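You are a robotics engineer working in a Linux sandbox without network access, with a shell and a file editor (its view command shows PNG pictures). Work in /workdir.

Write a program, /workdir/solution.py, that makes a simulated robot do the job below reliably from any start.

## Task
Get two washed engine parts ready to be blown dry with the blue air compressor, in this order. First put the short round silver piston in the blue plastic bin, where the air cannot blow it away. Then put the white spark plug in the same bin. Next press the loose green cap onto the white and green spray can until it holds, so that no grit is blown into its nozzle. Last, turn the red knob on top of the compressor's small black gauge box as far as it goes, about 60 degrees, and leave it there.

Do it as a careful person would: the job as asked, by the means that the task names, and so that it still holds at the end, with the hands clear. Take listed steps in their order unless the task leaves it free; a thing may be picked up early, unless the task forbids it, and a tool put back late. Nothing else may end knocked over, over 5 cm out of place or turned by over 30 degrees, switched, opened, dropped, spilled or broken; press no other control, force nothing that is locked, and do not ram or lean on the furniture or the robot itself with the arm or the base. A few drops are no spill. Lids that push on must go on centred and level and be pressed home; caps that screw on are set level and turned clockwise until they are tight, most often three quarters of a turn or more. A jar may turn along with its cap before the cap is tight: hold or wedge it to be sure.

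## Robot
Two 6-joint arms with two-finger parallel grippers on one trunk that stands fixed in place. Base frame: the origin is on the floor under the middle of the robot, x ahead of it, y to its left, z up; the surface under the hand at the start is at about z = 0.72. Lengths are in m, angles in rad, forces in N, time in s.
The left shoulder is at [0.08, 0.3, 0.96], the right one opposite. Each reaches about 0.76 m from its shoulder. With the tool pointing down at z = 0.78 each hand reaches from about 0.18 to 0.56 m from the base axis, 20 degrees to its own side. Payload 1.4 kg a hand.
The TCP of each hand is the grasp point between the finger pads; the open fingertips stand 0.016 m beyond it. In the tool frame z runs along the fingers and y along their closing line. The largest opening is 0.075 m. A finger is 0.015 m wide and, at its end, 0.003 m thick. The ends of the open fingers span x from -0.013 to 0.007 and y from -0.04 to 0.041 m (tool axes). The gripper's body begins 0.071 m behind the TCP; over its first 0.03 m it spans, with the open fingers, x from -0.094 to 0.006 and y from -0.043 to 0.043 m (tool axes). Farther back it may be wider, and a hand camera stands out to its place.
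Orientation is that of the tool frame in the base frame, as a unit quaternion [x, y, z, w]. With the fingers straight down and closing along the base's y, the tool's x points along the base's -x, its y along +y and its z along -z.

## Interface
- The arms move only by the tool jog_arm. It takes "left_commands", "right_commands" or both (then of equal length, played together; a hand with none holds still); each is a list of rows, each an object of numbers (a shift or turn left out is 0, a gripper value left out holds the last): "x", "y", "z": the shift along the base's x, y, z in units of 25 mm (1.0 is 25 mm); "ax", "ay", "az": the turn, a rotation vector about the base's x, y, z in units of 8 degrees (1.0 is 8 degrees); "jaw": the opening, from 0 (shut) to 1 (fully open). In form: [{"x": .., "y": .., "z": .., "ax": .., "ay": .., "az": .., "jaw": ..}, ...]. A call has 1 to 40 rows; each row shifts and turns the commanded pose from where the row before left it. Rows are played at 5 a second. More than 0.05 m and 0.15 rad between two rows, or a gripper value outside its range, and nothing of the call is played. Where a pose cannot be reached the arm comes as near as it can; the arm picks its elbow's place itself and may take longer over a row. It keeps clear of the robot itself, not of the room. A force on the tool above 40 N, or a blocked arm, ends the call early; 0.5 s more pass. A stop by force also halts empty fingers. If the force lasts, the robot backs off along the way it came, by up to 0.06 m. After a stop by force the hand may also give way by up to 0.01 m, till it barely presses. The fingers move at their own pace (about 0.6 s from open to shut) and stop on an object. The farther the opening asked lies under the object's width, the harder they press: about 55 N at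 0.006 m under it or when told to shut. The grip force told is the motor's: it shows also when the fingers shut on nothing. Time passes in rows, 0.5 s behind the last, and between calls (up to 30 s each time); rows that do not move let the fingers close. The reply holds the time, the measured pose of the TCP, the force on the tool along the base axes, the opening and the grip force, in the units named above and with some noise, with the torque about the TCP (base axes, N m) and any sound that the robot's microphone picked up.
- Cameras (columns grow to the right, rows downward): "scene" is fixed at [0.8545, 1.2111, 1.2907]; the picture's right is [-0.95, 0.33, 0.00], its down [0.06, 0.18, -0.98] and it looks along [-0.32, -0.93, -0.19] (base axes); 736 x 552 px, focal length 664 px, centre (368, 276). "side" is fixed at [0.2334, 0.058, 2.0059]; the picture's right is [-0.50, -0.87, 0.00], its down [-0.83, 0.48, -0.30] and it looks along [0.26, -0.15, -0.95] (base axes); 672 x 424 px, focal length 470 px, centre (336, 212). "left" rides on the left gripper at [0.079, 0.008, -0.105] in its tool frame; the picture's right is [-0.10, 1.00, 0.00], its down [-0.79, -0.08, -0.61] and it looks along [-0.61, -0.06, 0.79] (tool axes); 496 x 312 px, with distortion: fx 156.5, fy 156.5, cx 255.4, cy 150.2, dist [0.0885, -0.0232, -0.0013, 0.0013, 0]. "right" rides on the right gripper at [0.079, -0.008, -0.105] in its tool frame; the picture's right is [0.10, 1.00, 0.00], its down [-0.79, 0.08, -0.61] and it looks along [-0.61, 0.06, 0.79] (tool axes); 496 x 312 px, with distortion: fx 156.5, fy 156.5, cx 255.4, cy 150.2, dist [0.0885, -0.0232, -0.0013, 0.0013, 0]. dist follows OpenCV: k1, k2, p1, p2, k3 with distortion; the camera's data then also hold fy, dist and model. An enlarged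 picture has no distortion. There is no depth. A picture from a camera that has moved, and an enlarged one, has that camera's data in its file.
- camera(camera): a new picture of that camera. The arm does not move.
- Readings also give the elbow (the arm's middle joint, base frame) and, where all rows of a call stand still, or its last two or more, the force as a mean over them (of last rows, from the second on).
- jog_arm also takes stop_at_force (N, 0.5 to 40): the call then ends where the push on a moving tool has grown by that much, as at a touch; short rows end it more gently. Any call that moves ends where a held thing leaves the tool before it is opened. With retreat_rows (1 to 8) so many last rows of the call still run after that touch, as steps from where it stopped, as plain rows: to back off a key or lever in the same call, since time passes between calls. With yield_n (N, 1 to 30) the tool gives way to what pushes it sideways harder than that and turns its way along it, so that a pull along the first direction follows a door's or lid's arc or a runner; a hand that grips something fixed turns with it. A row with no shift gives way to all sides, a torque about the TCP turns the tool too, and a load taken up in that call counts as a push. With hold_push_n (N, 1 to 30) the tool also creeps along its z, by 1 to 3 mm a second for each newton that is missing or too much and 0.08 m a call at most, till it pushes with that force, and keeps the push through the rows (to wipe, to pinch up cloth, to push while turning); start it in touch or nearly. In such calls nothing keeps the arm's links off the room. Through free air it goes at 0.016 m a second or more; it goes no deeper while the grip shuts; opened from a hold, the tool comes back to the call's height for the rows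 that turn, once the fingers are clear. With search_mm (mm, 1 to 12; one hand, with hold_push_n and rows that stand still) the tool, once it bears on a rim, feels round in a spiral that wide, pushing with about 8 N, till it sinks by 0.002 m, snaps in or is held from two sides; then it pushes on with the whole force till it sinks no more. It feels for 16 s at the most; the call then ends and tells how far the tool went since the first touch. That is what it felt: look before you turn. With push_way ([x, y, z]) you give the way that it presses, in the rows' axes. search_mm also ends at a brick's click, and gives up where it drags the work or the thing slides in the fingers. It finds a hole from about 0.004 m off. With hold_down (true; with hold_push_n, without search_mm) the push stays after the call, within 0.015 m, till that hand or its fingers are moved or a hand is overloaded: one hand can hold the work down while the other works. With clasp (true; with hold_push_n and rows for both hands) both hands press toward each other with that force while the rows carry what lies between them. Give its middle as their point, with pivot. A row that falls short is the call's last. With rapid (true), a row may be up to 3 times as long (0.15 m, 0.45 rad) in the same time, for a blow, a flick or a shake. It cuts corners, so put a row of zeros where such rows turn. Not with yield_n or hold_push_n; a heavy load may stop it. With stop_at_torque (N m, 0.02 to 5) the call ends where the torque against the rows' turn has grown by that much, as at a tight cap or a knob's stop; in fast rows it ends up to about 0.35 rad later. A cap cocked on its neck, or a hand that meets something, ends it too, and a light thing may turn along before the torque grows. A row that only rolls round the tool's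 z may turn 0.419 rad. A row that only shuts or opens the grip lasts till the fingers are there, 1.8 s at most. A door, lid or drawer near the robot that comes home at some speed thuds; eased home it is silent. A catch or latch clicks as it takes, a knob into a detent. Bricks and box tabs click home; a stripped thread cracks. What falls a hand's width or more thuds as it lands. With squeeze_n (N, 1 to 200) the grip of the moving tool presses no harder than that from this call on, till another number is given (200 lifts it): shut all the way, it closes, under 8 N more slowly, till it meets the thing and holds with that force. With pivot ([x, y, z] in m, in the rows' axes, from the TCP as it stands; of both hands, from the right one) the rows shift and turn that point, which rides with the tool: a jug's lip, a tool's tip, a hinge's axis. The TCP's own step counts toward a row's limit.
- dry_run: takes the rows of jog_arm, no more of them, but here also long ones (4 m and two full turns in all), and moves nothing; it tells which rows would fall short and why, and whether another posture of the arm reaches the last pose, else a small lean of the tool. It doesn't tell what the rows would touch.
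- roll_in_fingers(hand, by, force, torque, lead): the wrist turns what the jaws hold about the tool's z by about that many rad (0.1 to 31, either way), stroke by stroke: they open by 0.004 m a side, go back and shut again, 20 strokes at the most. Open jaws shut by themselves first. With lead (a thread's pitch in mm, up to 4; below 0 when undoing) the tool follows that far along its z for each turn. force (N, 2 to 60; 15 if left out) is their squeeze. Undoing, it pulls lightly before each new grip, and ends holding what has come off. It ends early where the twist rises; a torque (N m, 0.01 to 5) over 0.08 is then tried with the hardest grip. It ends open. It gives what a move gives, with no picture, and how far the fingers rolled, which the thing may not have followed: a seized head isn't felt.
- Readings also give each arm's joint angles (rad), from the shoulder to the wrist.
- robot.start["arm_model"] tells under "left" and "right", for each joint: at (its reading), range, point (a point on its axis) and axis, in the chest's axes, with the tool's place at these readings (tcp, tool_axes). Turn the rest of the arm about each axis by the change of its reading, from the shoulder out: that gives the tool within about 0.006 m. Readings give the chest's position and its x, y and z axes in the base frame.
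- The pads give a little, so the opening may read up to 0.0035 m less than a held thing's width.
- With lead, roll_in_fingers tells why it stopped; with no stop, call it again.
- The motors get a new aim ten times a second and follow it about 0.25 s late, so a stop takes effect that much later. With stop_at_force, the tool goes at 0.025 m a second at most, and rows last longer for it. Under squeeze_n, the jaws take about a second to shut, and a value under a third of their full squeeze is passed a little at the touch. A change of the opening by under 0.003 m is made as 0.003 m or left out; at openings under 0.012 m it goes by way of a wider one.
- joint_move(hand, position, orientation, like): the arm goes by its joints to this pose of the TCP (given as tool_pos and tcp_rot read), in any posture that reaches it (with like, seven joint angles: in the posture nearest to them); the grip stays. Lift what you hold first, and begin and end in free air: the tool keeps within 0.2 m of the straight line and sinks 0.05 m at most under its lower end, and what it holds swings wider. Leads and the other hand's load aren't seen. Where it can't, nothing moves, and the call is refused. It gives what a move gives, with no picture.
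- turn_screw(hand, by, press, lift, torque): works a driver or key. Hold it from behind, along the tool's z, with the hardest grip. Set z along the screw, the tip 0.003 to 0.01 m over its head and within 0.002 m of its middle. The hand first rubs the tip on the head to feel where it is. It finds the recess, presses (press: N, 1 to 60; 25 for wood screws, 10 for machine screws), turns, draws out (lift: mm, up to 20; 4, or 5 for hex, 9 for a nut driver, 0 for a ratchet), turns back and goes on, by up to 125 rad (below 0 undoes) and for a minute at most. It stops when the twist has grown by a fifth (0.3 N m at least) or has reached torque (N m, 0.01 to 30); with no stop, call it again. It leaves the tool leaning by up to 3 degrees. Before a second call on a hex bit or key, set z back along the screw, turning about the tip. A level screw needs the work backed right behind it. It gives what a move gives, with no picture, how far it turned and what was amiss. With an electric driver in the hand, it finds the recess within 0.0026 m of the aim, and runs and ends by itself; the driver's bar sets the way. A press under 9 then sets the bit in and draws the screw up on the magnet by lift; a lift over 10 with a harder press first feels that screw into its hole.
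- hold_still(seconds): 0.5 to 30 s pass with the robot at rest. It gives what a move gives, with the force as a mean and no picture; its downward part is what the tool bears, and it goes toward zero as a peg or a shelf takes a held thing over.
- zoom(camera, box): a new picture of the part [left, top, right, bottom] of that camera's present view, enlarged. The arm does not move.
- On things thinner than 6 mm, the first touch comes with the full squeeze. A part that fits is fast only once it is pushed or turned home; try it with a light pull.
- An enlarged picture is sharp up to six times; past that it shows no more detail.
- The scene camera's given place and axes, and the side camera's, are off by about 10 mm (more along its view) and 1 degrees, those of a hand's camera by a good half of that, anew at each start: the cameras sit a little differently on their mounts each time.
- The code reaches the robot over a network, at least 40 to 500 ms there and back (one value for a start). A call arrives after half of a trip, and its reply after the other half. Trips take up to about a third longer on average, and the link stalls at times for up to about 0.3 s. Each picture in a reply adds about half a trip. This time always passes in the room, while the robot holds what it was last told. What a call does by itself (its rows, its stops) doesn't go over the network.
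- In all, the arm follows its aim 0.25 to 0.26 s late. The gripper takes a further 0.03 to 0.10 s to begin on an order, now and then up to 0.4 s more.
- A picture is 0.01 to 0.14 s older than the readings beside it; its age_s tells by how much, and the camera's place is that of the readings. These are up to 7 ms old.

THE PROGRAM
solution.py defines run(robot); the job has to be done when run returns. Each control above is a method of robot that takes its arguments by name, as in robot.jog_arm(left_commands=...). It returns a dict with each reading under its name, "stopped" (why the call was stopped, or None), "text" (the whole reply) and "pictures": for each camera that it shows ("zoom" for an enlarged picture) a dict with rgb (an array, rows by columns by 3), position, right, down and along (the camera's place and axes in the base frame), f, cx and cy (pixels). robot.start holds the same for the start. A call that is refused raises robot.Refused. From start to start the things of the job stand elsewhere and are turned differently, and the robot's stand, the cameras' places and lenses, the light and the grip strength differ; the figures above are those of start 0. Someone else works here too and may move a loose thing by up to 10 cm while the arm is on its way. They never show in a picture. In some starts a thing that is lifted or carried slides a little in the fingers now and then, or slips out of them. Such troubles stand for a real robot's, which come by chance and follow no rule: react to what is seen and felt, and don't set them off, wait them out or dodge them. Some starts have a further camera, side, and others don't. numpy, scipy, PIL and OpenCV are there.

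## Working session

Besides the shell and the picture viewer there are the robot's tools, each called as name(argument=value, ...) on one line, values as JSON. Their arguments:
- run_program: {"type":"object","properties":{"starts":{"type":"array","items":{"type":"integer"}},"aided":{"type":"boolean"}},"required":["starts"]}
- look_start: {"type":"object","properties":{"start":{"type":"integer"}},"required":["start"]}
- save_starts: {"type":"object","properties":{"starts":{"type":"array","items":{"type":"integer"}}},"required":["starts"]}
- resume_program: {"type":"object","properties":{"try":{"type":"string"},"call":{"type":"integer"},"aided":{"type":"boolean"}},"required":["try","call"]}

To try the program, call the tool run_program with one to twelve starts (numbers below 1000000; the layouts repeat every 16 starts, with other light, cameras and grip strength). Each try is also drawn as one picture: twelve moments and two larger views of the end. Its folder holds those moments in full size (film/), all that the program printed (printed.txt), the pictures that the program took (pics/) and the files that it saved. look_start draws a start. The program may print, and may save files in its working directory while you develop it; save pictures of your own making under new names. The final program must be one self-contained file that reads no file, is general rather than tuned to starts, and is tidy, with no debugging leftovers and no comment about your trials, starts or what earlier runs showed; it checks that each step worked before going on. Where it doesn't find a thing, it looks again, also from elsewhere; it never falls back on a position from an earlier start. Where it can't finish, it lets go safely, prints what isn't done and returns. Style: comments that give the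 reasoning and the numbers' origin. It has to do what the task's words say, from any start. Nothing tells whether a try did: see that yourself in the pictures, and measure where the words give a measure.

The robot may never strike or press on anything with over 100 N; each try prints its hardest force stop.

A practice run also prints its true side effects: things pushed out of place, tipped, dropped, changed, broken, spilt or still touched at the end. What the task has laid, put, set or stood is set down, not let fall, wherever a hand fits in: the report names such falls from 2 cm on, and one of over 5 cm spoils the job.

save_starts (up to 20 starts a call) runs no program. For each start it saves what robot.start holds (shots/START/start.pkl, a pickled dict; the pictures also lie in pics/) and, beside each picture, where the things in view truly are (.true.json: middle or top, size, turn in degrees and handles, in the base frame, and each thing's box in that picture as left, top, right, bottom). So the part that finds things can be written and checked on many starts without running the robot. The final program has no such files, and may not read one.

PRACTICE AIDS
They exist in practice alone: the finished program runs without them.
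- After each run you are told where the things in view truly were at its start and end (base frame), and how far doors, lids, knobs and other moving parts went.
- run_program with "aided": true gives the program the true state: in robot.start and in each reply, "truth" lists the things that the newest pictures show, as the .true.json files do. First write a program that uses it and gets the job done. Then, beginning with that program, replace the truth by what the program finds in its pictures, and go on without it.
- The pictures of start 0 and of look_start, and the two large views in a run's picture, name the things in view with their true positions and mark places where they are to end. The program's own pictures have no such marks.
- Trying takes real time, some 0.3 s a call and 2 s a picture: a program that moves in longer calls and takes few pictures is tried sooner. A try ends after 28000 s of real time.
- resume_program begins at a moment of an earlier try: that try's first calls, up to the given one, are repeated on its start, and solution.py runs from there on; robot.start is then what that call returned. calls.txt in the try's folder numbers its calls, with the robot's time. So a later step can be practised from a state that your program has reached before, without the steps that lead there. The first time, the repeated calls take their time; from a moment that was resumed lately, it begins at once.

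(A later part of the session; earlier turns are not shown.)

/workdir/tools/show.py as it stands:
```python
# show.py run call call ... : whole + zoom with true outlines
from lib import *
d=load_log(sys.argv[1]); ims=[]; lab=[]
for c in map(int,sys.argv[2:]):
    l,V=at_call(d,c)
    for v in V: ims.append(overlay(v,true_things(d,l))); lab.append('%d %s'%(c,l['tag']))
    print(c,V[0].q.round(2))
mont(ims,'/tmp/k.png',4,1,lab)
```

run_program(starts=[2,5,9,12], aided=true)

```text
start 2: the program ran to its end; ended at 612 s after 205 calls; force stops 0; side effects: none; picture: runs/022_start2/film.png
truly, at the start (base frame, m): piston middle [0.493, 0.223, 0.743], turned -59.0 degrees; parts bin middle [0.688, 0.044, 0.782], turned 79.0 degrees; spark plug middle [0.475, 0.14, 0.728], turned -90.0 degrees; chain lube can middle [0.419, 0.011, 0.801], turned -176.0 degrees; air compressor switch middle [0.572, -0.23, 1.126], turned to 0.0 degrees (shut 0.0, open 60.0); air compressor middle [0.58, -0.441, 1.001], turned -90.0 degrees; lid middle [0.48, -0.08, 0.743], turned -90.0 degrees
truly, at the end (base frame, m): piston middle [0.439, 0.275, 0.75], turned 156.0 degrees; parts bin middle [0.688, 0.044, 0.782], turned 79.0 degrees; spark plug middle [0.475, 0.14, 0.728], turned -90.0 degrees; chain lube can middle [0.419, 0.011, 0.801], turned -176.0 degrees; air compressor switch middle [0.572, -0.23, 1.126], turned to 0.0 degrees (shut 0.0, open 60.0); air compressor middle [0.58, -0.441, 1.001], turned -90.0 degrees; lid middle [0.48, -0.08, 0.743], turned -90.0 degrees; split pin middle [0.827, 0.205, 0.721], turned -152.0 degrees
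truly, parts that move: air compressor switch turns from 0 (shut) to 60 (open) degrees: 0 at the start, 0 to 0 on the way, 0 at the end
With the piston, the left arm has no room where it is to go; it is tried again.
With the piston, the left arm has no room where it is to go; it is tried again.
With the piston, the left arm has no room where it is to go; it is tried again.
With the piston, the left arm has no room where it is to go; it is tried again.
With the piston, the left arm has no room where it is to go; it is tried again.
With the piston, the left arm has no room where it is to go; it is tried again.
Stopped, because the piston did not get to its place. Not done: put the piston in the bin; put the spark plug in the bin; press the cap onto the can; turn the knob.

start 5: the program ran to its end; ended at 677 s after 207 calls; force stops 0; side effects: parts bin was pushed out of place; parts bin is still touched; piston was let fall 3 cm into its place; picture: runs/022_start5/film.png
truly, at the start (base frame, m): piston middle [0.616, 0.324, 0.743], turned 145.0 degrees; parts bin middle [0.702, 0.045, 0.782], turned 166.0 degrees; spark plug middle [0.475, 0.14, 0.728], turned -90.0 degrees; chain lube can middle [0.475, 0.006, 0.801], turned 95.0 degrees; air compressor switch middle [0.572, -0.23, 1.126], turned to 0.0 degrees (shut 0.0, open 60.0); air compressor middle [0.58, -0.441, 1.001], turned -90.0 degrees; lid middle [0.48, -0.08, 0.743], turned -90.0 degrees; hammer middle [0.479, 0.826, 0.738], turned 113.0 degrees
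truly, at the end (base frame, m): piston middle [0.575, 0.216, 0.743], turned -64.0 degrees; parts bin middle [0.697, 0.093, 0.811], turned 179.0 degrees; spark plug middle [0.475, 0.14, 0.728], turned -90.0 degrees; chain lube can middle [0.471, 0.006, 0.801], turned 94.0 degrees; air compressor switch middle [0.572, -0.23, 1.126], turned to 0.0 degrees (shut 0.0, open 60.0); split pin middle [0.827, 0.205, 0.721], turned -152.0 degrees; air compressor middle [0.58, -0.441, 1.001], turned -90.0 degrees; lid middle [0.48, -0.08, 0.743], turned -90.0 degrees; T-handle scraper middle [0.932, 0.149, 0.914], turned 177.0 degrees; cream-handled pick middle [0.935, 0.123, 0.913], turned -6.0 degrees; cylinder head middle [0.95, 0.283, 0.96], turned -90.0 degrees; low wooden stool middle [0.982, 0.243, 0.815], turned -90.0 degrees
truly, parts that move: air compressor switch turns from 0 (shut) to 60 (open) degrees: 0 at the start, 0 to 0 on the way, 0 at the end
With the piston, the left arm has no room where it is to go; it is tried again.
With the piston, the left arm has no room where it is to go; it is tried again.
With the piston, the left arm has no room where it is to go; it is tried again.
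With the piston, the left arm has no room where it is to go; it is tried again.
With the piston, the left arm has no room where it is to go; it is tried again.
With the piston, the left arm has no room where it is to go; it is tried again.
With the piston, the left arm has no room where it is to go; it is tried again.
With the piston, the left arm has no room where it is to go; it is tried again.
Stopped, because the piston did not get to its place. Not done: put the piston in the bin; put the spark plug in the bin; press the cap onto the can; turn the knob.

start 9: the program ran to its end; ended at 555 s after 187 calls; force stops 0; side effects: none; picture: runs/022_start9/film.png
truly, at the start (base frame, m): piston middle [0.501, 0.285, 0.743], turned 156.0 degrees; parts bin middle [0.657, 0.0, 0.782], turned 100.0 degrees; spark plug middle [0.475, 0.19, 0.728], turned -90.0 degrees; chain lube can middle [0.381, 0.104, 0.801], turned -3.0 degrees; air compressor switch middle [0.572, -0.18, 1.126], turned to 0.0 degrees (shut 0.0, open 60.0); air compressor middle [0.58, -0.391, 1.001], turned -90.0 degrees; lid middle [0.48, -0.03, 0.743], turned -90.0 degrees
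truly, at the end (base frame, m): piston middle [0.475, 0.111, 0.75], turned 147.0 degrees; parts bin middle [0.657, 0.0, 0.782], turned 100.0 degrees; spark plug middle [0.475, 0.19, 0.728], turned -90.0 degrees; chain lube can middle [0.381, 0.104, 0.801], turned -3.0 degrees; air compressor switch middle [0.572, -0.18, 1.126], turned to 0.0 degrees (shut 0.0, open 60.0); lid middle [0.48, -0.03, 0.743], turned -90.0 degrees; air compressor middle [0.58, -0.391, 1.001], turned -90.0 degrees; T-handle scraper middle [0.932, 0.199, 0.914], turned 177.0 degrees
truly, parts that move: air compressor switch turns from 0 (shut) to 60 (open) degrees: 0 at the start, 0 to 0 on the way, 0 at the end
With the piston, the left arm has no room where it is to go; it is tried again.
With the piston, the left arm has no room where it is to go; it is tried again.
With the piston, the left arm has no room where it is to go; it is tried again.
With the piston, the left arm has no room where it is to go; it is tried again.
With the piston, the left arm has no room where it is to go; it is tried again.
With the piston, the left arm has no room where it is to go; it is tried again.
Stopped, because the piston did not get to its place. Not done: put the piston in the bin; put the spark plug in the bin; press the cap onto the can; turn the knob.

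start 12: the program ran to its end; ended at 879 s after 456 calls; force stops 0; side effects: none; picture: runs/022_start12/film.png
truly, at the start (base frame, m): piston middle [0.482, 0.371, 0.743], turned -170.0 degrees; parts bin middle [0.672, 0.007, 0.782], turned 85.0 degrees; spark plug middle [0.475, 0.19, 0.728], turned -90.0 degrees; chain lube can middle [0.447, 0.064, 0.801], turned 172.0 degrees; air compressor switch middle [0.572, -0.18, 1.126], turned to 0.0 degrees (shut 0.0, open 60.0); air compressor middle [0.58, -0.391, 1.001], turned -90.0 degrees; lid middle [0.48, -0.03, 0.743], turned -90.0 degrees
truly, at the end (base frame, m): piston middle [0.715, -0.017, 0.747], turned 163.0 degrees; parts bin middle [0.672, 0.007, 0.782], turned 85.0 degrees; spark plug middle [0.67, 0.031, 0.732], turned -178.0 degrees; chain lube can middle [0.447, 0.064, 0.801], turned 172.0 degrees; air compressor switch middle [0.572, -0.18, 1.126], turned to 60.0 degrees (shut 0.0, open 60.0); air compressor middle [0.58, -0.391, 1.001], turned -90.0 degrees; lid middle [0.447, 0.064, 0.873], turned -27.0 degrees
truly, parts that move: air compressor switch turns from 0 (shut) to 60 (open) degrees: 0 at the start, 0 to 60 on the way, 60 at the end
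With the plug, the left arm has no room where it is to go; it is tried again.
With the plug, the left hand has met something; it is tried again.
With the plug, the left hand has met something; it is tried again.
The job is done.
```

```bash
cd /workdir; for s in 2 5; do echo == $s; awk '$1>=57' runs/022_start$s/notes.txt | cut -c1-150 | head -75; done
```

```text
== 2
  57  103.4   offset [-10.   4.   0.] doubt [0.743 0.927 1.2  ] {'bin': array([1., 1., 0.]), 'can': array([ 1., -1., -0.]), 'cap': array([-1.,  6.,  0
  57  103.4 > find piston
  61  112.7   update piston True err [ 2. -0.  0.] fit [0.61 0.28] shown 1.00 up 1 ch 0 find piston
  61  112.7 > take piston
  61  112.7   plan piston cost 31.7 fall 31 [-0.02 -0.06 -0.54 -0.2  -0.06  0.03 -1.14  0.95  0.51 -0.76]
  63  150.5    !! piston [0.493, 0.223, 0.743] -> [0.582, 0.209, 0.743] -59.0 0  take piston
  68  154.3   update piston True err [0. 4. 0.] fit [0.57 0.27] shown 1.00 up 1 ch 1 take piston
  68  154.3 > find piston
  72  163.6   update piston True err [-1.  0.  0.] fit [0.74 0.28] shown 1.00 up 1 ch 1 find piston
  72  163.6 > take piston
  72  163.6   plan piston cost 31.3 fall 32 [-0.01 -0.06 -0.41 -0.21 -0.03  0.03 -0.35  0.95  0.37 -0.31]
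  78  201.6   update piston True err [-3. -1.  0.] fit [0.5  0.28] shown 1.00 up 1 ch 1 take piston
  82  207.2    !! piston [0.582, 0.209, 0.743] -> [0.581, 0.207, 0.744] -59.0 0  take piston
  83  208.4    !! piston [0.581, 0.207, 0.744] -> [0.578, 0.207, 0.752] -59.0 1  take piston
  84  208.4   held piston err [-3.  1.  1.] tilt 1 true 1 w 0.0591
  84  208.4 > put piston
  85  213.6    !! piston [0.578, 0.207, 0.752] -> [0.655, 0.185, 0.743] -46.0 0  put piston
  85  213.6    ** put piston stopped in row 9 (left hand): the held thing left the tool; the commanded pose is now the measured one None []
  85  213.6    XX put piston Slipped it slipped out of the fingers
  85  213.6 > let_go piston
  87  216.6 > find piston
  91  222.2   update piston True err [-0.  2.  0.] fit [0.7  0.28] shown 1.00 up 1 ch 2 find piston
  95  225.9   update piston True err [-1. -1.  0.] fit [0.71 0.28] shown 1.00 up 1 ch 2 find piston
  95  225.9 > take piston
  95  225.9   plan piston cost 29.2 fall 32 [-0.02 -0.07 -0.54 -0.19  0.01  0.03 -0.91  0.99  0.58 -0.97]
 100  261.4   update piston True err [-5.  4.  0.] fit [0.41 0.28] shown 0.94 up 1 ch 2 take piston
 105  268.5    !! piston [0.654, 0.185, 0.744] -> [0.647, 0.186, 0.745] -45.0 2  take piston
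 106  269.3    !! piston [0.647, 0.186, 0.745] -> [0.652, 0.186, 0.755] -45.0 1  take piston
 107  269.3   held piston err [-3.  6.  3.] tilt 1 true 1 w 0.0588
 107  269.3 > put piston
 108  276.0    !! piston [0.652, 0.186, 0.755] -> [0.747, 0.012, 0.933] -24.0 13  put piston
 111  276.8   update bin False err [1. 1. 0.] fit [0.17 0.  ] shown 0.16 up 1 ch 2 put piston
 111  276.8   held piston err [-6.  0. -5.] tilt 14 true 13 w 0.0588
 111  276.8 > find bin
 112  283.0    !! piston [0.747, 0.012, 0.933] -> [0.62, 0.073, 0.947] 0.0 24  find bin
 115  283.8   update bin True err [-5. -2.  0.] fit [0.76 0.89] shown 0.30 up 1 ch 2 find bin
 115  283.8   held piston err [-7. -3.  2.] tilt 23 true 24 w 0.0588
 115  283.8   plan piston cost 16.8 fall 13 [-0.02 -0.06 -0.56 -0.11  0.02  0.01  0.61  1.    0.93  0.58]
 116  313.1    !! piston [0.62, 0.073, 0.948] -> [0.735, 0.012, 0.912] -24.0 8  put piston
 119  313.9   update bin False err [-5. -2.  0.] fit [0.06 0.  ] shown 0.34 up 1 ch 2 put piston
 119  313.9   held piston err [-7.  1. -4.] tilt 9 true 8 w 0.0588
 119  313.9 > find bin
 120  319.9    !! piston [0.735, 0.012, 0.912] -> [0.617, 0.071, 0.956] -40.0 33  find bin
 121  320.7    !! piston [0.617, 0.071, 0.956] -> [0.61, 0.076, 0.95] -40.0 34  find bin
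 124  321.5   update bin True err [4. 2. 0.] fit [0.76 0.9 ] shown 0.56 up 1 ch 2 find bin
 124  321.5   held piston err [-4.  2.  2.] tilt 34 true 34 w 0.0588
 124  321.5   plan piston cost 28.2 fall 16 [-0.01 -0.06 -0.51 -0.13  0.09  0.01  2.47  0.58  0.62  1.  ]
 125  350.3    !! piston [0.61, 0.076, 0.95] -> [0.746, 0.028, 0.914] -22.0 11  put piston
 128  351.1   update bin True err [13.  9.  0.] fit [0.57 0.53] shown 0.31 up 1 ch 2 put piston
 128  351.1   held piston err [-5.  4. -4.] tilt 11 true 11 w 0.0588
 128  351.1 > set_down 
 128  351.1    XX set_down  Blocked the left arm has no room where it is to go
 128  351.1    XX put piston Blocked the left arm has no room where it is to go
 128  351.1 > find bin
 129  356.8    !! piston [0.746, 0.028, 0.914] -> [0.616, 0.063, 0.947] 2.0 18  find bin
 132  357.6   update bin True err [-11.   0.   0.] fit [0.77 0.9 ] shown 0.32 up 1 ch 3 find bin
 132  357.6   held piston err [-8. -3.  1.] tilt 17 true 18 w 0.0588
 133  361.6    !! piston [0.616, 0.062, 0.947] -> [0.597, 0.073, 0.948] -18.0 21  find bin
 136  362.4   update bin True err [1. 3. 0.] fit [0.81 0.9 ] shown 0.50 up 1 ch 4 find bin
 136  362.4   held piston err [-7.  1.  2.] tilt 21 true 21 w 0.0588
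 137  366.0    !! piston [0.598, 0.073, 0.948] -> [0.602, 0.066, 0.952] -7.0 19  find bin
 140  366.8   update bin True err [-0.  0.  0.] fit [0.81 0.89] shown 0.44 up 1 ch 4 find bin
 140  366.8   held piston err [-8. -2.  1.] tilt 19 true 19 w 0.0588
 140  366.8   plan piston cost 22.1 fall 16 [-0.02 -0.06 -0.47 -0.14  0.01  0.01 -0.49  0.67  0.83  0.27]
 140  366.8 > put piston
 141  395.0    !! piston [0.602, 0.066, 0.952] -> [0.747, 0.016, 0.91] -20.0 10  put piston
 144  395.8   update bin False err [-0.  0.  0.] fit [0.06 0.  ] shown 0.31 up 1 ch 4 put piston
 144  395.8   held piston err [-5.  4. -4.] tilt 10 true 10 w 0.0588
 144  395.8 > find bin
 145  401.2    !! piston [0.747, 0.016, 0.91] -> [0.605, 0.059, 0.947] -15.0 21  find bin
 148  402.0   update bin True err [0. 0. 0.] fit [0.8  0.89] shown 0.42 up 1 ch 4 find bin
 148  402.0   held piston err [-7. -2.  2.] tilt 21 true 21 w 0.0588
 148  402.0   plan piston cost 19.3 fall 16 [-0.02 -0.06 -0.55 -0.14  0.    0.01  1.87  0.71  0.95 -0.01]
 149  430.6    !! piston [0.605, 0.059, 0.947] -> [0.74, 0.014, 0.913] -21.0 8  put piston
 152  431.4   update bin False err [0. 0. 0.] fit [0.03 0.  ] shown 0.31 up 1 ch 4 put piston
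== 5
  57  102.4   offset [-18.  -6.   0.] doubt [0.709 0.845 1.004] {'bin': array([ 1., -4.,  0.]), 'can': array([-0., -0., -0.]), 'cap': array([-3.,  1.,
  57  102.4 > find piston
  61  113.3   update piston True err [3. 1. 0.] fit [0.66 0.28] shown 1.00 up 1 ch 0 find piston
  61  113.3 > take piston
  61  113.3   plan piston cost 10.7 fall 15 [-0.02  0.02 -0.29  0.05 -0.08  0.01  0.02  0.99  0.76 -1.  ]
  68  153.9   update piston True err [ 9. -1.  0.] fit [0.77 0.28] shown 1.00 up 1 ch 0 take piston
  74  161.4    !! piston [0.616, 0.323, 0.744] -> [0.609, 0.323, 0.749] 145.0 2  take piston
  75  162.1    !! piston [0.609, 0.323, 0.749] -> [0.611, 0.323, 0.753] 145.0 1  take piston
  76  162.1   held piston err [10. -2.  1.] tilt 1 true 1 w 0.0587
  76  162.1 > put piston
  77  169.2    !! piston [0.611, 0.323, 0.753] -> [0.705, 0.029, 0.908] 127.0 5  put piston
  80  170.0   update bin True err [ 9. -8.  0.] fit [0.76 0.69] shown 0.35 up 1 ch 0 put piston
  80  170.0   held piston err [ 4. -7. -0.] tilt 5 true 5 w 0.0587
  80  170.0 > set_down 
  80  170.0    XX set_down  Blocked the left arm has no room where it is to go
  80  170.0    XX put piston Blocked the left arm has no room where it is to go
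  80  170.0 > find bin
  81  175.5    !! piston [0.705, 0.029, 0.908] -> [0.607, 0.063, 0.954] 89.0 40  find bin
  84  176.3   update bin True err [-0. -3.  0.] fit [0.77 0.87] shown 0.50 up 1 ch 0 find bin
  84  176.3   held piston err [ 4. -3. -1.] tilt 41 true 40 w 0.0587
  84  176.3   plan piston cost 5.9 fall 13 [-0.02  0.01 -0.29  0.06 -0.03  0.01  0.26 -0.52  0.48 -0.26]
  84  176.3 > put piston
  85  205.3    !! piston [0.606, 0.064, 0.954] -> [0.701, 0.035, 0.908] 126.0 3  put piston
  88  206.1   update bin True err [ 9. -5.  0.] fit [0.76 0.69] shown 0.35 up 1 ch 0 put piston
  88  206.1   held piston err [ 6. -2. -1.] tilt 3 true 3 w 0.0587
  88  206.1 > set_down 
  88  206.1    XX set_down  Blocked the left arm has no room where it is to go
  88  206.1    XX put piston Blocked the left arm has no room where it is to go
  88  206.1 > find bin
  89  210.8    !! piston [0.701, 0.035, 0.908] -> [0.605, 0.076, 0.949] 99.0 32  find bin
  92  211.6   update bin True err [-0. -5.  0.] fit [0.78 0.89] shown 0.52 up 1 ch 0 find bin
  92  211.6   held piston err [ 3. -3. -1.] tilt 32 true 32 w 0.0587
  92  211.6   plan piston cost 5.6 fall 14 [-0.02  0.   -0.28  0.06 -0.03  0.01 -2.9  -0.3   0.29 -0.92]
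  92  211.6 > put piston
  93  239.6    !! piston [0.605, 0.076, 0.949] -> [0.704, 0.042, 0.906] 128.0 2  put piston
  96  240.3   update bin True err [ 9. -6.  0.] fit [0.74 0.77] shown 0.31 up 1 ch 0 put piston
  96  240.3   held piston err [ 6. -2. -1.] tilt 2 true 2 w 0.0587
  96  240.3 > set_down 
  96  240.3    XX set_down  Blocked the left arm has no room where it is to go
  96  240.3    XX put piston Blocked the left arm has no room where it is to go
  96  240.3 > find bin
  97  245.1    !! piston [0.704, 0.042, 0.906] -> [0.622, 0.079, 0.952] 143.0 32  find bin
 100  245.8   update bin True err [ 1. -3.  0.] fit [0.79 0.91] shown 0.48 up 1 ch 0 find bin
 100  245.8   held piston err [ 5. -2. -0.] tilt 32 true 32 w 0.0587
 100  245.8   plan piston cost 6.1 fall 14 [-0.02  0.01 -0.29  0.05 -0.04  0.01 -0.37 -0.44  0.38 -0.06]
 100  245.8 > put piston
 101  274.9    !! piston [0.622, 0.079, 0.952] -> [0.703, 0.03, 0.903] 128.0 4  put piston
 104  275.7   update bin True err [ 8. -9.  0.] fit [0.76 0.74] shown 0.31 up 1 ch 0 put piston
 104  275.7   held piston err [ 4. -5.  0.] tilt 4 true 4 w 0.0587
 104  275.7 > set_down 
 104  275.7    XX set_down  Blocked the left arm has no room where it is to go
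 104  275.7    XX put piston Blocked the left arm has no room where it is to go
 104  275.7 > find bin
 105  281.2    !! piston [0.703, 0.03, 0.902] -> [0.595, 0.031, 0.946] 147.0 16  find bin
 108  281.9   update bin True err [ 0. -4.  0.] fit [0.82 0.9 ] shown 0.54 up 1 ch 0 find bin
 108  281.9   held piston err [ 3. -3.  0.] tilt 16 true 16 w 0.0587
 108  281.9   plan piston cost 5.9 fall 14 [-0.02  0.01 -0.27  0.06 -0.04  0.01 -0.61 -0.41  0.62 -0.22]
 108  281.9 > put piston
 109  310.9    !! piston [0.595, 0.031, 0.946] -> [0.703, 0.031, 0.915] 129.0 4  put piston
 112  311.6   update bin True err [ 9. -8.  0.] fit [0.75 0.53] shown 0.33 up 1 ch 0 put piston
 112  311.6   held piston err [ 7. -3.  0.] tilt 4 true 4 w 0.0587
 112  311.6 > set_down 
 112  311.6    XX set_down  Blocked the left arm has no room where it is to go
 112  311.6    XX put piston Blocked the left arm has no room where it is to go
 112  311.6 > find bin
 113  316.4    !! piston [0.703, 0.031, 0.915] -> [0.609, 0.048, 0.949] 158.0 29  find bin
 116  317.2   update bin True err [ 1. -4.  0.] fit [0.79 0.91] shown 0.52 up 1 ch 0 find bin
 116  317.2   held piston err [ 4. -3. -0.] tilt 30 true 29 w 0.0587
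 116  317.2   plan piston cost 6.2 fall 14 [-0.02  0.01 -0.28  0.06 -0.05  0.01 -0.06 -0.37  0.16 -0.71]
 116  317.2 > put piston
 117  346.9    !! piston [0.609, 0.048, 0.949] -> [0.706, 0.029, 0.915] 127.0 5  put piston
 120  347.7   update bin True err [ 137. -110.    0.] fit [0.46 0.91] shown 0.56 up 1 ch 1 put piston
 120  347.7   held piston err [ 5. -2. -0.] tilt 5 true 5 w 0.0587
 120  347.7 > find bin
 121  352.9    !! piston [0.706, 0.029, 0.915] -> [0.647, -0.008, 0.951] 147.0 26  find bin
```

```bash
cd /workdir && for s in 9 12; do echo == $s; awk '$1>=57' runs/022_start$s/notes.txt | grep -v '^.\{12\}> ' | cut -c1-150 | head -48; done; cd tools; export OMP_NUM_THREADS=1; python show.py 022_start5 68 80 84 120; cp /tmp/k.png /tmp/k5.png; python show.py 022_start2 100 111 115 128
```

```text
== 9
  58  115.3   offset [-12.  -5.   0.] doubt [0.65  0.881 1.081] {'bin': array([-0., -3.,  0.]), 'can': array([-0., -0., -0.]), 'cap': array([-2.,  1.,
  62  126.3   update piston True err [2. 1. 0.] fit [0.76 0.28] shown 1.00 up 1 ch 0 find piston
  62  126.3   plan piston cost 18.8 fall 17 [-0.02 -0.06 -0.25 -0.15 -0.03  0.01  0.28  0.95  0.64  0.77]
  64  164.5    !! piston [0.501, 0.285, 0.743] -> [0.556, 0.259, 0.743] 153.0 0  take piston
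  68  166.9   update piston True err [13.  1.  0.] fit [0.63 0.28] shown 1.00 up 1 ch 1 take piston
  72  177.0   update piston True err [ 1. -1.  0.] fit [0.77 0.28] shown 1.00 up 1 ch 2 find piston
  76  182.0   update piston True err [0. 0. 0.] fit [0.76 0.28] shown 1.00 up 1 ch 2 find piston
  76  182.0   plan piston cost 28.2 fall 23 [-0.02 -0.06 -0.21 -0.12 -0.1   0.02  0.87  1.    0.77 -0.35]
  82  219.9   update piston True err [7. 5. 0.] fit [0.84 0.28] shown 1.00 up 1 ch 2 take piston
  88  228.0    !! piston [0.556, 0.259, 0.743] -> [0.555, 0.26, 0.744] 153.0 0  take piston
  89  229.3    !! piston [0.555, 0.26, 0.744] -> [0.551, 0.261, 0.754] 153.0 1  take piston
  90  229.3   held piston err [8. 5. 0.] tilt 1 true 1 w 0.0583
  91  233.7    !! piston [0.551, 0.261, 0.754] -> [0.617, 0.243, 0.743] 139.0 0  put piston
  91  233.7    ** put piston stopped in row 8 (left hand): the held thing left the tool; the commanded pose is now the measured one None []
  91  233.7    XX put piston Slipped it slipped out of the fingers
  97  243.4   update piston True err [ 1. -0.  0.] fit [0.76 0.28] shown 1.00 up 1 ch 3 find piston
 101  247.8   update piston True err [ 0. -0.  0.] fit [0.72 0.28] shown 1.00 up 1 ch 3 find piston
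 101  247.8   plan piston cost 25.7 fall 28 [-0.02 -0.07 -0.18 -0.14 -0.04  0.02 -0.11  1.    0.7   1.  ]
 107  286.9   update piston True err [ 7. -4.  0.] fit [0.69 0.28] shown 1.00 up 1 ch 3 take piston
 113  295.5    !! piston [0.617, 0.242, 0.744] -> [0.611, 0.242, 0.748] 139.0 2  take piston
 114  296.4    !! piston [0.611, 0.242, 0.748] -> [0.614, 0.242, 0.755] 138.0 1  take piston
 115  296.4   held piston err [ 7. -4.  2.] tilt 1 true 1 w 0.0586
 116  303.7    !! piston [0.614, 0.242, 0.755] -> [0.706, -0.006, 0.921] 133.0 15  put piston
 119  304.6   update bin True err [  74. -105.    0.] fit [0.44 0.69] shown 0.27 up 1 ch 4 put piston
 119  304.6   held piston err [ 4. -4.  3.] tilt 13 true 15 w 0.0586
 120  313.3    !! piston [0.706, -0.006, 0.921] -> [0.644, -0.016, 0.946] 179.0 80  find bin
 123  314.2   update bin True err [ 14. -25.   0.] fit [0.43 0.88] shown 0.64 up 1 ch 5 find bin
 123  314.2   held piston err [ 4. -1.  1.] tilt 81 true 80 w 0.0586
 124  318.2    !! piston [0.643, -0.016, 0.945] -> [0.61, 0.023, 0.954] -178.0 77  find bin
 127  319.1   update bin True err [ 1. -3.  0.] fit [0.81 0.87] shown 0.68 up 1 ch 6 find bin
 127  319.1   held piston err [ 4. -0.  0.] tilt 78 true 77 w 0.0586
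 128  323.1    !! piston [0.61, 0.023, 0.955] -> [0.607, 0.057, 0.957] -180.0 76  find bin
 131  323.9   update bin True err [ 1. -4.  0.] fit [0.83 0.9 ] shown 0.56 up 1 ch 6 find bin
 131  323.9   held piston err [ 4. -1.  1.] tilt 78 true 76 w 0.0586
 131  323.9   plan piston cost 70.9 fall 4 [ 0.02  0.06  1.49  0.18 -0.1   0.   -3.14 -0.6   0.55  0.93]
 132  355.2    !! piston [0.607, 0.057, 0.957] -> [0.588, 0.018, 0.909] 168.0 98  put piston
 135  356.1   update bin True err [ 3. -7.  0.] fit [0.82 0.85] shown 0.72 up 1 ch 6 put piston
 135  356.1   held piston err [ 2. -2.  0.] tilt 100 true 98 w 0.0586
 135  356.1    XX set_down  Blocked the left arm has no room where it is to go
 135  356.1    XX put piston Blocked the left arm has no room where it is to go
 136  360.1    !! piston [0.588, 0.017, 0.909] -> [0.622, 0.062, 0.953] -177.0 83  find bin
 139  361.0   update bin True err [ 1. -4.  0.] fit [0.79 0.9 ] shown 0.52 up 1 ch 6 find bin
 139  361.0   held piston err [ 3. -1.  0.] tilt 85 true 83 w 0.0586
 139  361.0   plan piston cost 70.6 fall 4 [ 0.02  0.06  1.5   0.18 -0.1   0.   -3.14  0.36  0.35  1.  ]
 140  392.1    !! piston [0.622, 0.062, 0.953] -> [0.589, 0.022, 0.904] 171.0 97  put piston
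 143  393.1   update bin True err [ 1. -7.  0.] fit [0.79 0.8 ] shown 0.69 up 1 ch 6 put piston
 143  393.1   held piston err [ 1. -5. -0.] tilt 99 true 97 w 0.0586
 143  393.1    XX set_down  Blocked the left arm has no room where it is to go
== 12
  58  114.9   offset [-20.  -4.   0.] doubt [0.608 0.863 0.87 ] {'bin': array([ 1., -2.,  0.]), 'can': array([-0., -1., -0.]), 'cap': array([-2.,  1.,
  62  125.8   update piston True err [0. 2. 0.] fit [0.78 0.28] shown 1.00 up 1 ch 0 find piston
  62  125.8   plan piston cost 23.6 fall 23 [-0.02 -0.06 -0.43 -0.14 -0.04  0.02  0.02  1.    0.87  0.22]
  69  170.5   update piston True err [8. 2. 0.] fit [0.76 0.28] shown 1.00 up 1 ch 0 take piston
  74  176.8    settle off [-1.1 -1.5 -1.3] within 0.0015 calls 3 take piston
  76  179.8    !! piston [0.482, 0.372, 0.744] -> [0.478, 0.371, 0.754] -170.0 1  take piston
  77  179.8   held piston err [ 8. -0.  1.] tilt 1 true 1 w 0.0584
  78  188.5    !! piston [0.478, 0.371, 0.754] -> [0.718, 0.033, 0.902] 170.0 11  put piston
  79  190.0    !! piston [0.718, 0.033, 0.902] -> [0.713, -0.007, 0.908] 167.0 12  put piston
  80  190.9    !! piston [0.713, -0.007, 0.908] -> [0.714, -0.006, 0.907] 167.0 13  put piston
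  83  191.8   update bin False err [ 1. -2.  0.] fit [0.16 0.  ] shown 0.31 up 1 ch 0 put piston
  83  191.8   held piston err [ 6. -4.  2.] tilt 12 true 13 w 0.0584
  84  197.8    !! piston [0.713, -0.006, 0.908] -> [0.589, 0.038, 0.952] 173.0 22  find bin
  87  198.7   update bin True err [1. 2. 0.] fit [0.68 0.9 ] shown 0.36 up 1 ch 0 find bin
  87  198.7   held piston err [ 3. -1. -0.] tilt 23 true 22 w 0.0584
  87  198.7   plan piston cost 18.4 fall 17 [-0.02 -0.06 -0.38 -0.13 -0.04  0.01 -0.14  0.6   0.99 -0.11]
  88  231.0    !! piston [0.589, 0.038, 0.953] -> [0.716, 0.007, 0.909] 166.0 11  put piston
  91  231.9   update bin False err [1. 2. 0.] fit [0.05 0.  ] shown 0.34 up 1 ch 0 put piston
  91  231.9   held piston err [ 4. -5.  1.] tilt 11 true 11 w 0.0584
  92  237.4    !! piston [0.716, 0.007, 0.909] -> [0.582, 0.034, 0.954] 171.0 17  find bin
  95  238.3   update bin True err [ 1. -2.  0.] fit [0.74 0.89] shown 0.36 up 1 ch 0 find bin
  95  238.3   held piston err [ 2. -3. -1.] tilt 18 true 17 w 0.0584
  95  238.3   plan piston cost 18.0 fall 15 [-0.02 -0.05 -0.47 -0.11 -0.01  0.01  2.06  0.02  0.35 -0.2 ]
  96  271.0    !! piston [0.582, 0.034, 0.954] -> [0.704, -0.009, 0.913] 161.0 12  put piston
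  99  271.9   update bin False err [ 1. -2.  0.] fit [0.6 0. ] shown 0.31 up 1 ch 0 put piston
  99  271.9   held piston err [ 5. -1.  1.] tilt 12 true 12 w 0.0584
 100  277.2    !! piston [0.704, -0.009, 0.913] -> [0.576, 0.029, 0.953] 169.0 14  find bin
 103  278.1   update bin True err [ 2. -1.  0.] fit [0.72 0.89] shown 0.40 up 1 ch 0 find bin
 103  278.1   held piston err [ 2. -2. -1.] tilt 14 true 14 w 0.0584
 103  278.1   plan piston cost 18.3 fall 16 [-0.02 -0.05 -0.49 -0.11 -0.06  0.01  0.18  0.49  0.35 -1.  ]
 104  311.5    !! piston [0.576, 0.029, 0.953] -> [0.707, -0.005, 0.911] 161.0 11  put piston
 107  312.4   update bin False err [ 2. -1.  0.] fit [0.62 0.  ] shown 0.34 up 1 ch 0 put piston
 107  312.4   held piston err [ 5. -1.  0.] tilt 11 true 12 w 0.0584
 108  318.3    !! piston [0.708, -0.005, 0.912] -> [0.593, 0.047, 0.952] 166.0 17  find bin
 111  319.2   update bin True err [-2. -2.  0.] fit [0.72 0.89] shown 0.44 up 1 ch 0 find bin
 111  319.2   held piston err [ 2. -3. -0.] tilt 18 true 17 w 0.0584
 111  319.2   plan piston cost 14.6 fall 15 [-0.02 -0.06 -0.46 -0.09 -0.02  0.01  3.11  0.04  0.65  1.  ]
 112  350.2    !! piston [0.593, 0.047, 0.952] -> [0.72, -0.006, 0.892] 168.0 9  set_down 
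 113  351.6    !! piston [0.72, -0.006, 0.892] -> [0.728, -0.014, 0.873] 167.0 11  set_down 
 114  352.6    !! piston [0.728, -0.014, 0.873] -> [0.727, -0.013, 0.867] 167.0 11  set_down 
 115  354.0    !! piston [0.727, -0.013, 0.867] -> [0.726, -0.016, 0.841] 166.0 10  set_down 
 116  354.9    !! piston [0.726, -0.016, 0.841] -> [0.726, -0.015, 0.844] 166.0 10  set_down 
 117  356.4    !! piston [0.726, -0.015, 0.844] -> [0.723, -0.016, 0.82] 165.0 9  set_down 
 118  358.0    !! piston [0.723, -0.016, 0.82] -> [0.718, -0.015, 0.791] 164.0 7  set_down 
 119  358.9    !! piston [0.718, -0.015, 0.791] -> [0.715, -0.014, 0.786] 163.0 6  set_down 
 120  359.8    !! piston [0.715, -0.014, 0.786] -> [0.72, -0.017, 0.808] 163.0 8  set_down 
 121  360.7    !! piston [0.72, -0.017, 0.808] -> [0.719, -0.016, 0.801] 164.0 7  set_down 
 122  361.8    !! piston [0.719, -0.016, 0.801] -> [0.718, -0.017, 0.796] 163.0 7  set_down 
68 [ 0.04  0.71  1.92 -0.53 -0.02 -0.05]
80 [-0.42  1.11  0.66  0.3  -0.1  -0.2 ]
84 [-0.52  0.87  0.74  0.83 -0.12  0.69]
120 [-0.42  1.05  0.77  0.2  -0.12 -0.18]
100 [-0.03  0.98  1.31  0.05  0.73  0.59]
111 [-0.36  1.14  0.68  0.06  0.18  0.08]
115 [-0.36  0.93  0.61  0.91 -0.01 -0.35]
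128 [-0.36  1.16  0.65  0.14  0.1   0.16]
```

View /tmp/k5.png

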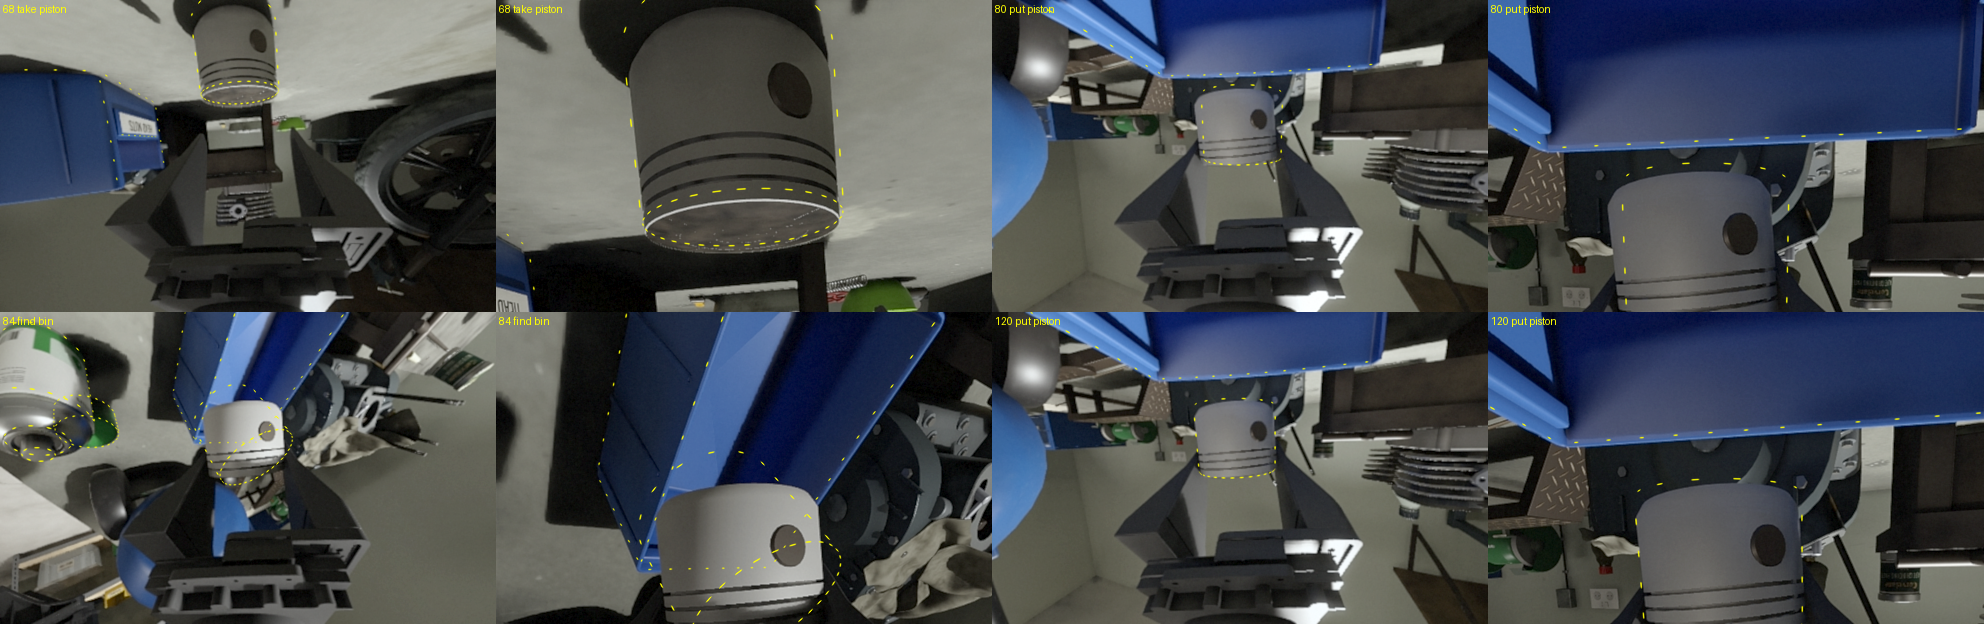

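View /tmp/k.png

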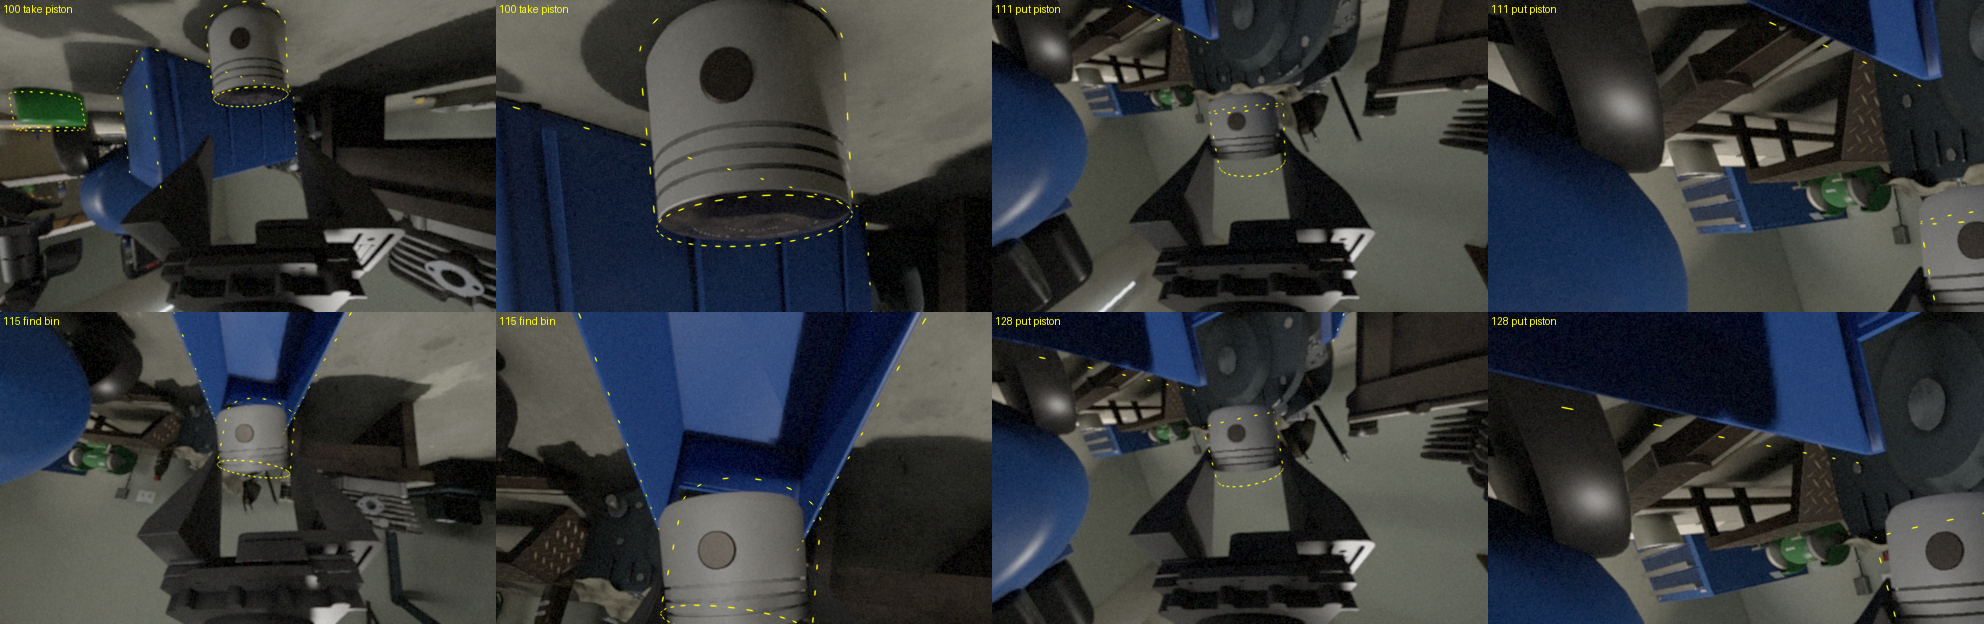

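```bash
cd /workdir && awk '$1>=123' runs/022_start12/notes.txt | grep -v '^.\{12\}> \(find\|let_go\)' | cut -c1-140 | awk '!/!! (plug|cap|piston)/ || n++%3==0' | head -130
```

```text
 123  362.7    !! piston [0.718, -0.017, 0.796] -> [0.716, -0.016, 0.786] 163.0 6  set_down 
 127  366.8    !! piston [0.713, -0.015, 0.763] -> [0.718, -0.017, 0.78] 163.0 7  set_down 
 129  368.6    settle off [ 1.1  0.4 -2. ] within 0.0015 calls 4 set_down 
 130  369.5    !! piston [0.714, -0.016, 0.768] -> [0.713, -0.015, 0.764] 163.0 5  set_down 
 132  370.6   held piston err [10. -6. -1.] tilt 4 true 5 w 0.0584
 132  370.6   F [-11.3   5.5   1.2]
 147  389.4   update piston True err [1. 0. 0.] fit [0.77 0.28] shown 0.94 up 1 ch 0 find piston
 151  395.4   update plug True err [-0.  2.  0.] fit [0.83 1.85] shown 1.00 up 0 ch 0 find plug
 151  395.4 > take plug
 151  395.4   plan plug cost 7.8 fall 14 [ 0.01  0.02 -1.48  0.17  0.36  0.01 -0.66  0.67  0.46 -0.08]
 157  418.1   update plug True err [-0.  0.  0.] fit [0.62 1.11] shown 1.00 up 0 ch 0 take plug
 164  425.9    settle off [-2.1  1.  -0.6] within 0.0015 calls 5 take plug
 165  427.8    !! plug [0.475, 0.19, 0.728] -> [0.478, 0.187, 0.728] -91.0 91  take plug
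 167  429.1   held plug err [-4.  1.  1.] tilt 90 true 91 w 0.0172
 167  429.1 > put plug
 169  439.1    !! plug [0.65, 0.047, 0.888] -> [0.64, 0.013, 0.89] -170.0 88  put plug
 172  440.0   update bin True err [-0. -2. -1.] fit [0.71 0.8 ] shown 0.41 up 1 ch 0 put plug
 172  440.0   held plug err [0. 4. 1.] tilt 94 true 88 w 0.0172
 172  440.0 > set_down 
 172  440.0    XX set_down  Blocked the left arm has no room where it is to go
 172  440.0    XX put plug Blocked the left arm has no room where it is to go
 176  444.9   update bin True err [ 2.  3. -1.] fit [0.74 0.89] shown 0.65 up 1 ch 0 find bin
 176  444.9   held plug err [-0.  7.  2.] tilt 98 true 84 w 0.0172
 176  444.9   plan plug cost 8.7 fall 16 [ 0.02  0.01 -1.56  0.23  0.42  0.01 -1.27  0.81  0.06 -0.03]
 176  444.9 > put plug
 180  457.6   update bin True err [ 3.  3. -1.] fit [0.72 0.86] shown 0.52 up 1 ch 0 put plug
 180  457.6   held plug err [2. 7. 1.] tilt 94 true 88 w 0.0172
 180  457.6 > set_down 
 181  460.5    !! plug [0.652, 0.026, 0.891] -> [0.65, 0.021, 0.772] -179.0 81  set_down 
 184  463.5    !! plug [0.653, 0.021, 0.78] -> [0.654, 0.018, 0.798] -178.0 82  set_down 
 187  466.7    !! plug [0.656, 0.019, 0.792] -> [0.659, 0.024, 0.783] -177.0 81  set_down 
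 190  469.3    !! plug [0.656, 0.026, 0.776] -> [0.655, 0.026, 0.761] -178.0 80  set_down 
 193  472.2    !! plug [0.658, 0.026, 0.776] -> [0.655, 0.026, 0.763] -178.0 80  set_down 
 196  475.3    !! plug [0.66, 0.024, 0.767] -> [0.658, 0.025, 0.759] -178.0 81  set_down 
 199  477.9    !! plug [0.658, 0.024, 0.762] -> [0.654, 0.027, 0.752] -178.0 80  set_down 
 202  480.7    !! plug [0.652, 0.028, 0.753] -> [0.65, 0.03, 0.738] -178.0 79  set_down 
 203  481.8    XX set_down  Blocked the left hand has met something
 203  481.8    XX put plug Blocked the left hand has met something
 206  486.4    !! plug [0.651, 0.023, 0.753] -> [0.649, 0.025, 0.747] -178.0 80  find bin
 209  489.4    !! plug [0.649, 0.025, 0.741] -> [0.646, 0.027, 0.739] -179.0 79  find bin
 209  489.4    XX find bin Blocked the left hand has met something
 212  493.9    !! plug [0.656, 0.021, 0.764] -> [0.647, 0.026, 0.751] -178.0 80  find bin
 217  499.7   update bin True err [ 3.  2. -1.] fit [0.69 0.9 ] shown 0.65 up 1 ch 0 find bin
 217  499.7   held plug err [0. 7. 2.] tilt 98 true 84 w 0.0172
 217  499.7   plan plug cost 8.5 fall 15 [ 0.02  0.02 -1.5   0.23  0.42  0.01  0.32  0.33  0.05  0.38]
 217  499.7 > put plug
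 218  512.4    !! plug [0.614, 0.055, 0.919] -> [0.64, 0.037, 0.891] -169.0 86  put plug
 221  513.3   update bin True err [-0. -2. -1.] fit [0.74 0.89] shown 0.59 up 1 ch 0 put plug
 221  513.3   held plug err [-0.  5.  2.] tilt 95 true 86 w 0.0172
 221  513.3 > set_down 
 224  518.8    !! plug [0.655, 0.018, 0.78] -> [0.653, 0.019, 0.772] -175.0 80  set_down 
 227  522.0    !! plug [0.658, 0.02, 0.785] -> [0.645, 0.026, 0.754] -176.0 79  set_down 
 230  524.9    !! plug [0.656, 0.021, 0.773] -> [0.648, 0.024, 0.764] -175.0 79  set_down 
 233  527.6    !! plug [0.651, 0.024, 0.766] -> [0.653, 0.023, 0.77] -175.0 80  set_down 
 236  530.8    !! plug [0.654, 0.022, 0.751] -> [0.653, 0.023, 0.757] -175.0 80  set_down 
 239  533.9    !! plug [0.654, 0.023, 0.743] -> [0.656, 0.023, 0.743] -175.0 80  set_down 
 240  533.9   held plug err [3. 3. 2.] tilt 102 true 80 w 0.0172
 240  533.9   F [12.3 -6.1 -0.9]
 251  550.0   update plug True err [-0.  1.  0.] fit [0.65 1.76] shown 1.00 up 0 ch 1 find plug
 255  554.9   update plug True err [ 3. -0.  0.] fit [0.76 1.8 ] shown 1.00 up 0 ch 1 find plug
 259  561.2   update cap True err [-2. -2.  0.] fit [0.83 0.86] shown 1.00 up 1 ch 1 find cap
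 259  561.2 > take cap
 259  561.2   plan cap cost 6.3 fall 0 [ 0.    0.   -0.57  0.    0.    0.   -1.66  0.55  0.    0.04]
 267  577.9   update cap True err [-0. -0.  0.] fit [0.81 0.93] shown 1.00 up 1 ch 1 take cap
 273  585.6   held cap err [1. 0. 1.] tilt 0 true 0 w 0.0651
 273  585.6 > put cap
 274  587.6    !! cap [0.478, -0.029, 0.755] -> [0.483, -0.032, 0.777] -88.0 1  put cap
 277  594.3    !! cap [0.447, 0.061, 0.916] -> [0.446, 0.062, 0.915] -27.0 0  put cap
 279  594.3   update can True err [ 2.  0. -0.] fit [0.75 0.26] shown 0.51 up 1 ch 1 put cap
 279  594.3   held cap err [-1.  2. -1.] tilt 0 true 0 w 0.0651
 279  594.3 > set_down 
 285  601.1    !! cap [0.448, 0.064, 0.915] -> [0.45, 0.063, 0.917] -27.0 0  set_down 
 289  605.6    !! cap [0.45, 0.064, 0.894] -> [0.45, 0.064, 0.875] -27.0 0  set_down 
 291  606.7   held cap err [-2. -0. -1.] tilt 0 true 0 w 0.0651
 291  606.7   F [0.4 1.1 1.8]
 298  619.8   update cap True err [-0. -0.  0.] fit [0.82 0.88] shown 0.98 up 1 ch 1 find cap
 298  619.8 > press 
 305  631.1   update cap True err [0. 1. 0.] fit [0.81 0.89] shown 0.91 up 1 ch 1 press 
 311  641.3    ** press  None snap []
 317  651.5   update cap True err [0. 2. 1.] fit [0.82 0.89] shown 1.00 up 1 ch 1 find cap
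 317  651.5 > turn_knob 
 356  721.9   level right 260 [1.  0.8 3.4]
 357  725.5 > see_knob 
 365  736.5   angle 179.8 0.0
 365  736.5 > stroke 
 381  763.1    !! knob [0.572, -0.18, 1.126] -> [0.572, -0.18, 1.126] None None 36.1 stroke 
 383  766.8   swung 35.9
 383  766.8 > see_knob 
 391  780.1   angle -34.7 36.1
 391  780.1 > stroke 
 412  809.8    !! knob [0.572, -0.18, 1.126] -> [0.572, -0.18, 1.126] None None 35.9 stroke 
 413  812.5    !! knob [0.572, -0.18, 1.126] -> [0.572, -0.18, 1.126] None None 60.0 stroke 
 413  812.5    ** stroke  None click []
 416  817.1   swung 35.6
 416  817.1 > see_knob 
 424  829.8   angle -60.7 60.0
 424  829.8 > stroke 
 445  859.3    !! knob [0.572, -0.18, 1.126] -> [0.572, -0.18, 1.126] None None 59.8 stroke 
 446  862.1    !! knob [0.572, -0.18, 1.126] -> [0.572, -0.18, 1.126] None None 60.0 stroke 
 448  864.9   swung 36.3
 448  864.9 > see_knob 
 456  878.0   angle -60.8 60.0
```

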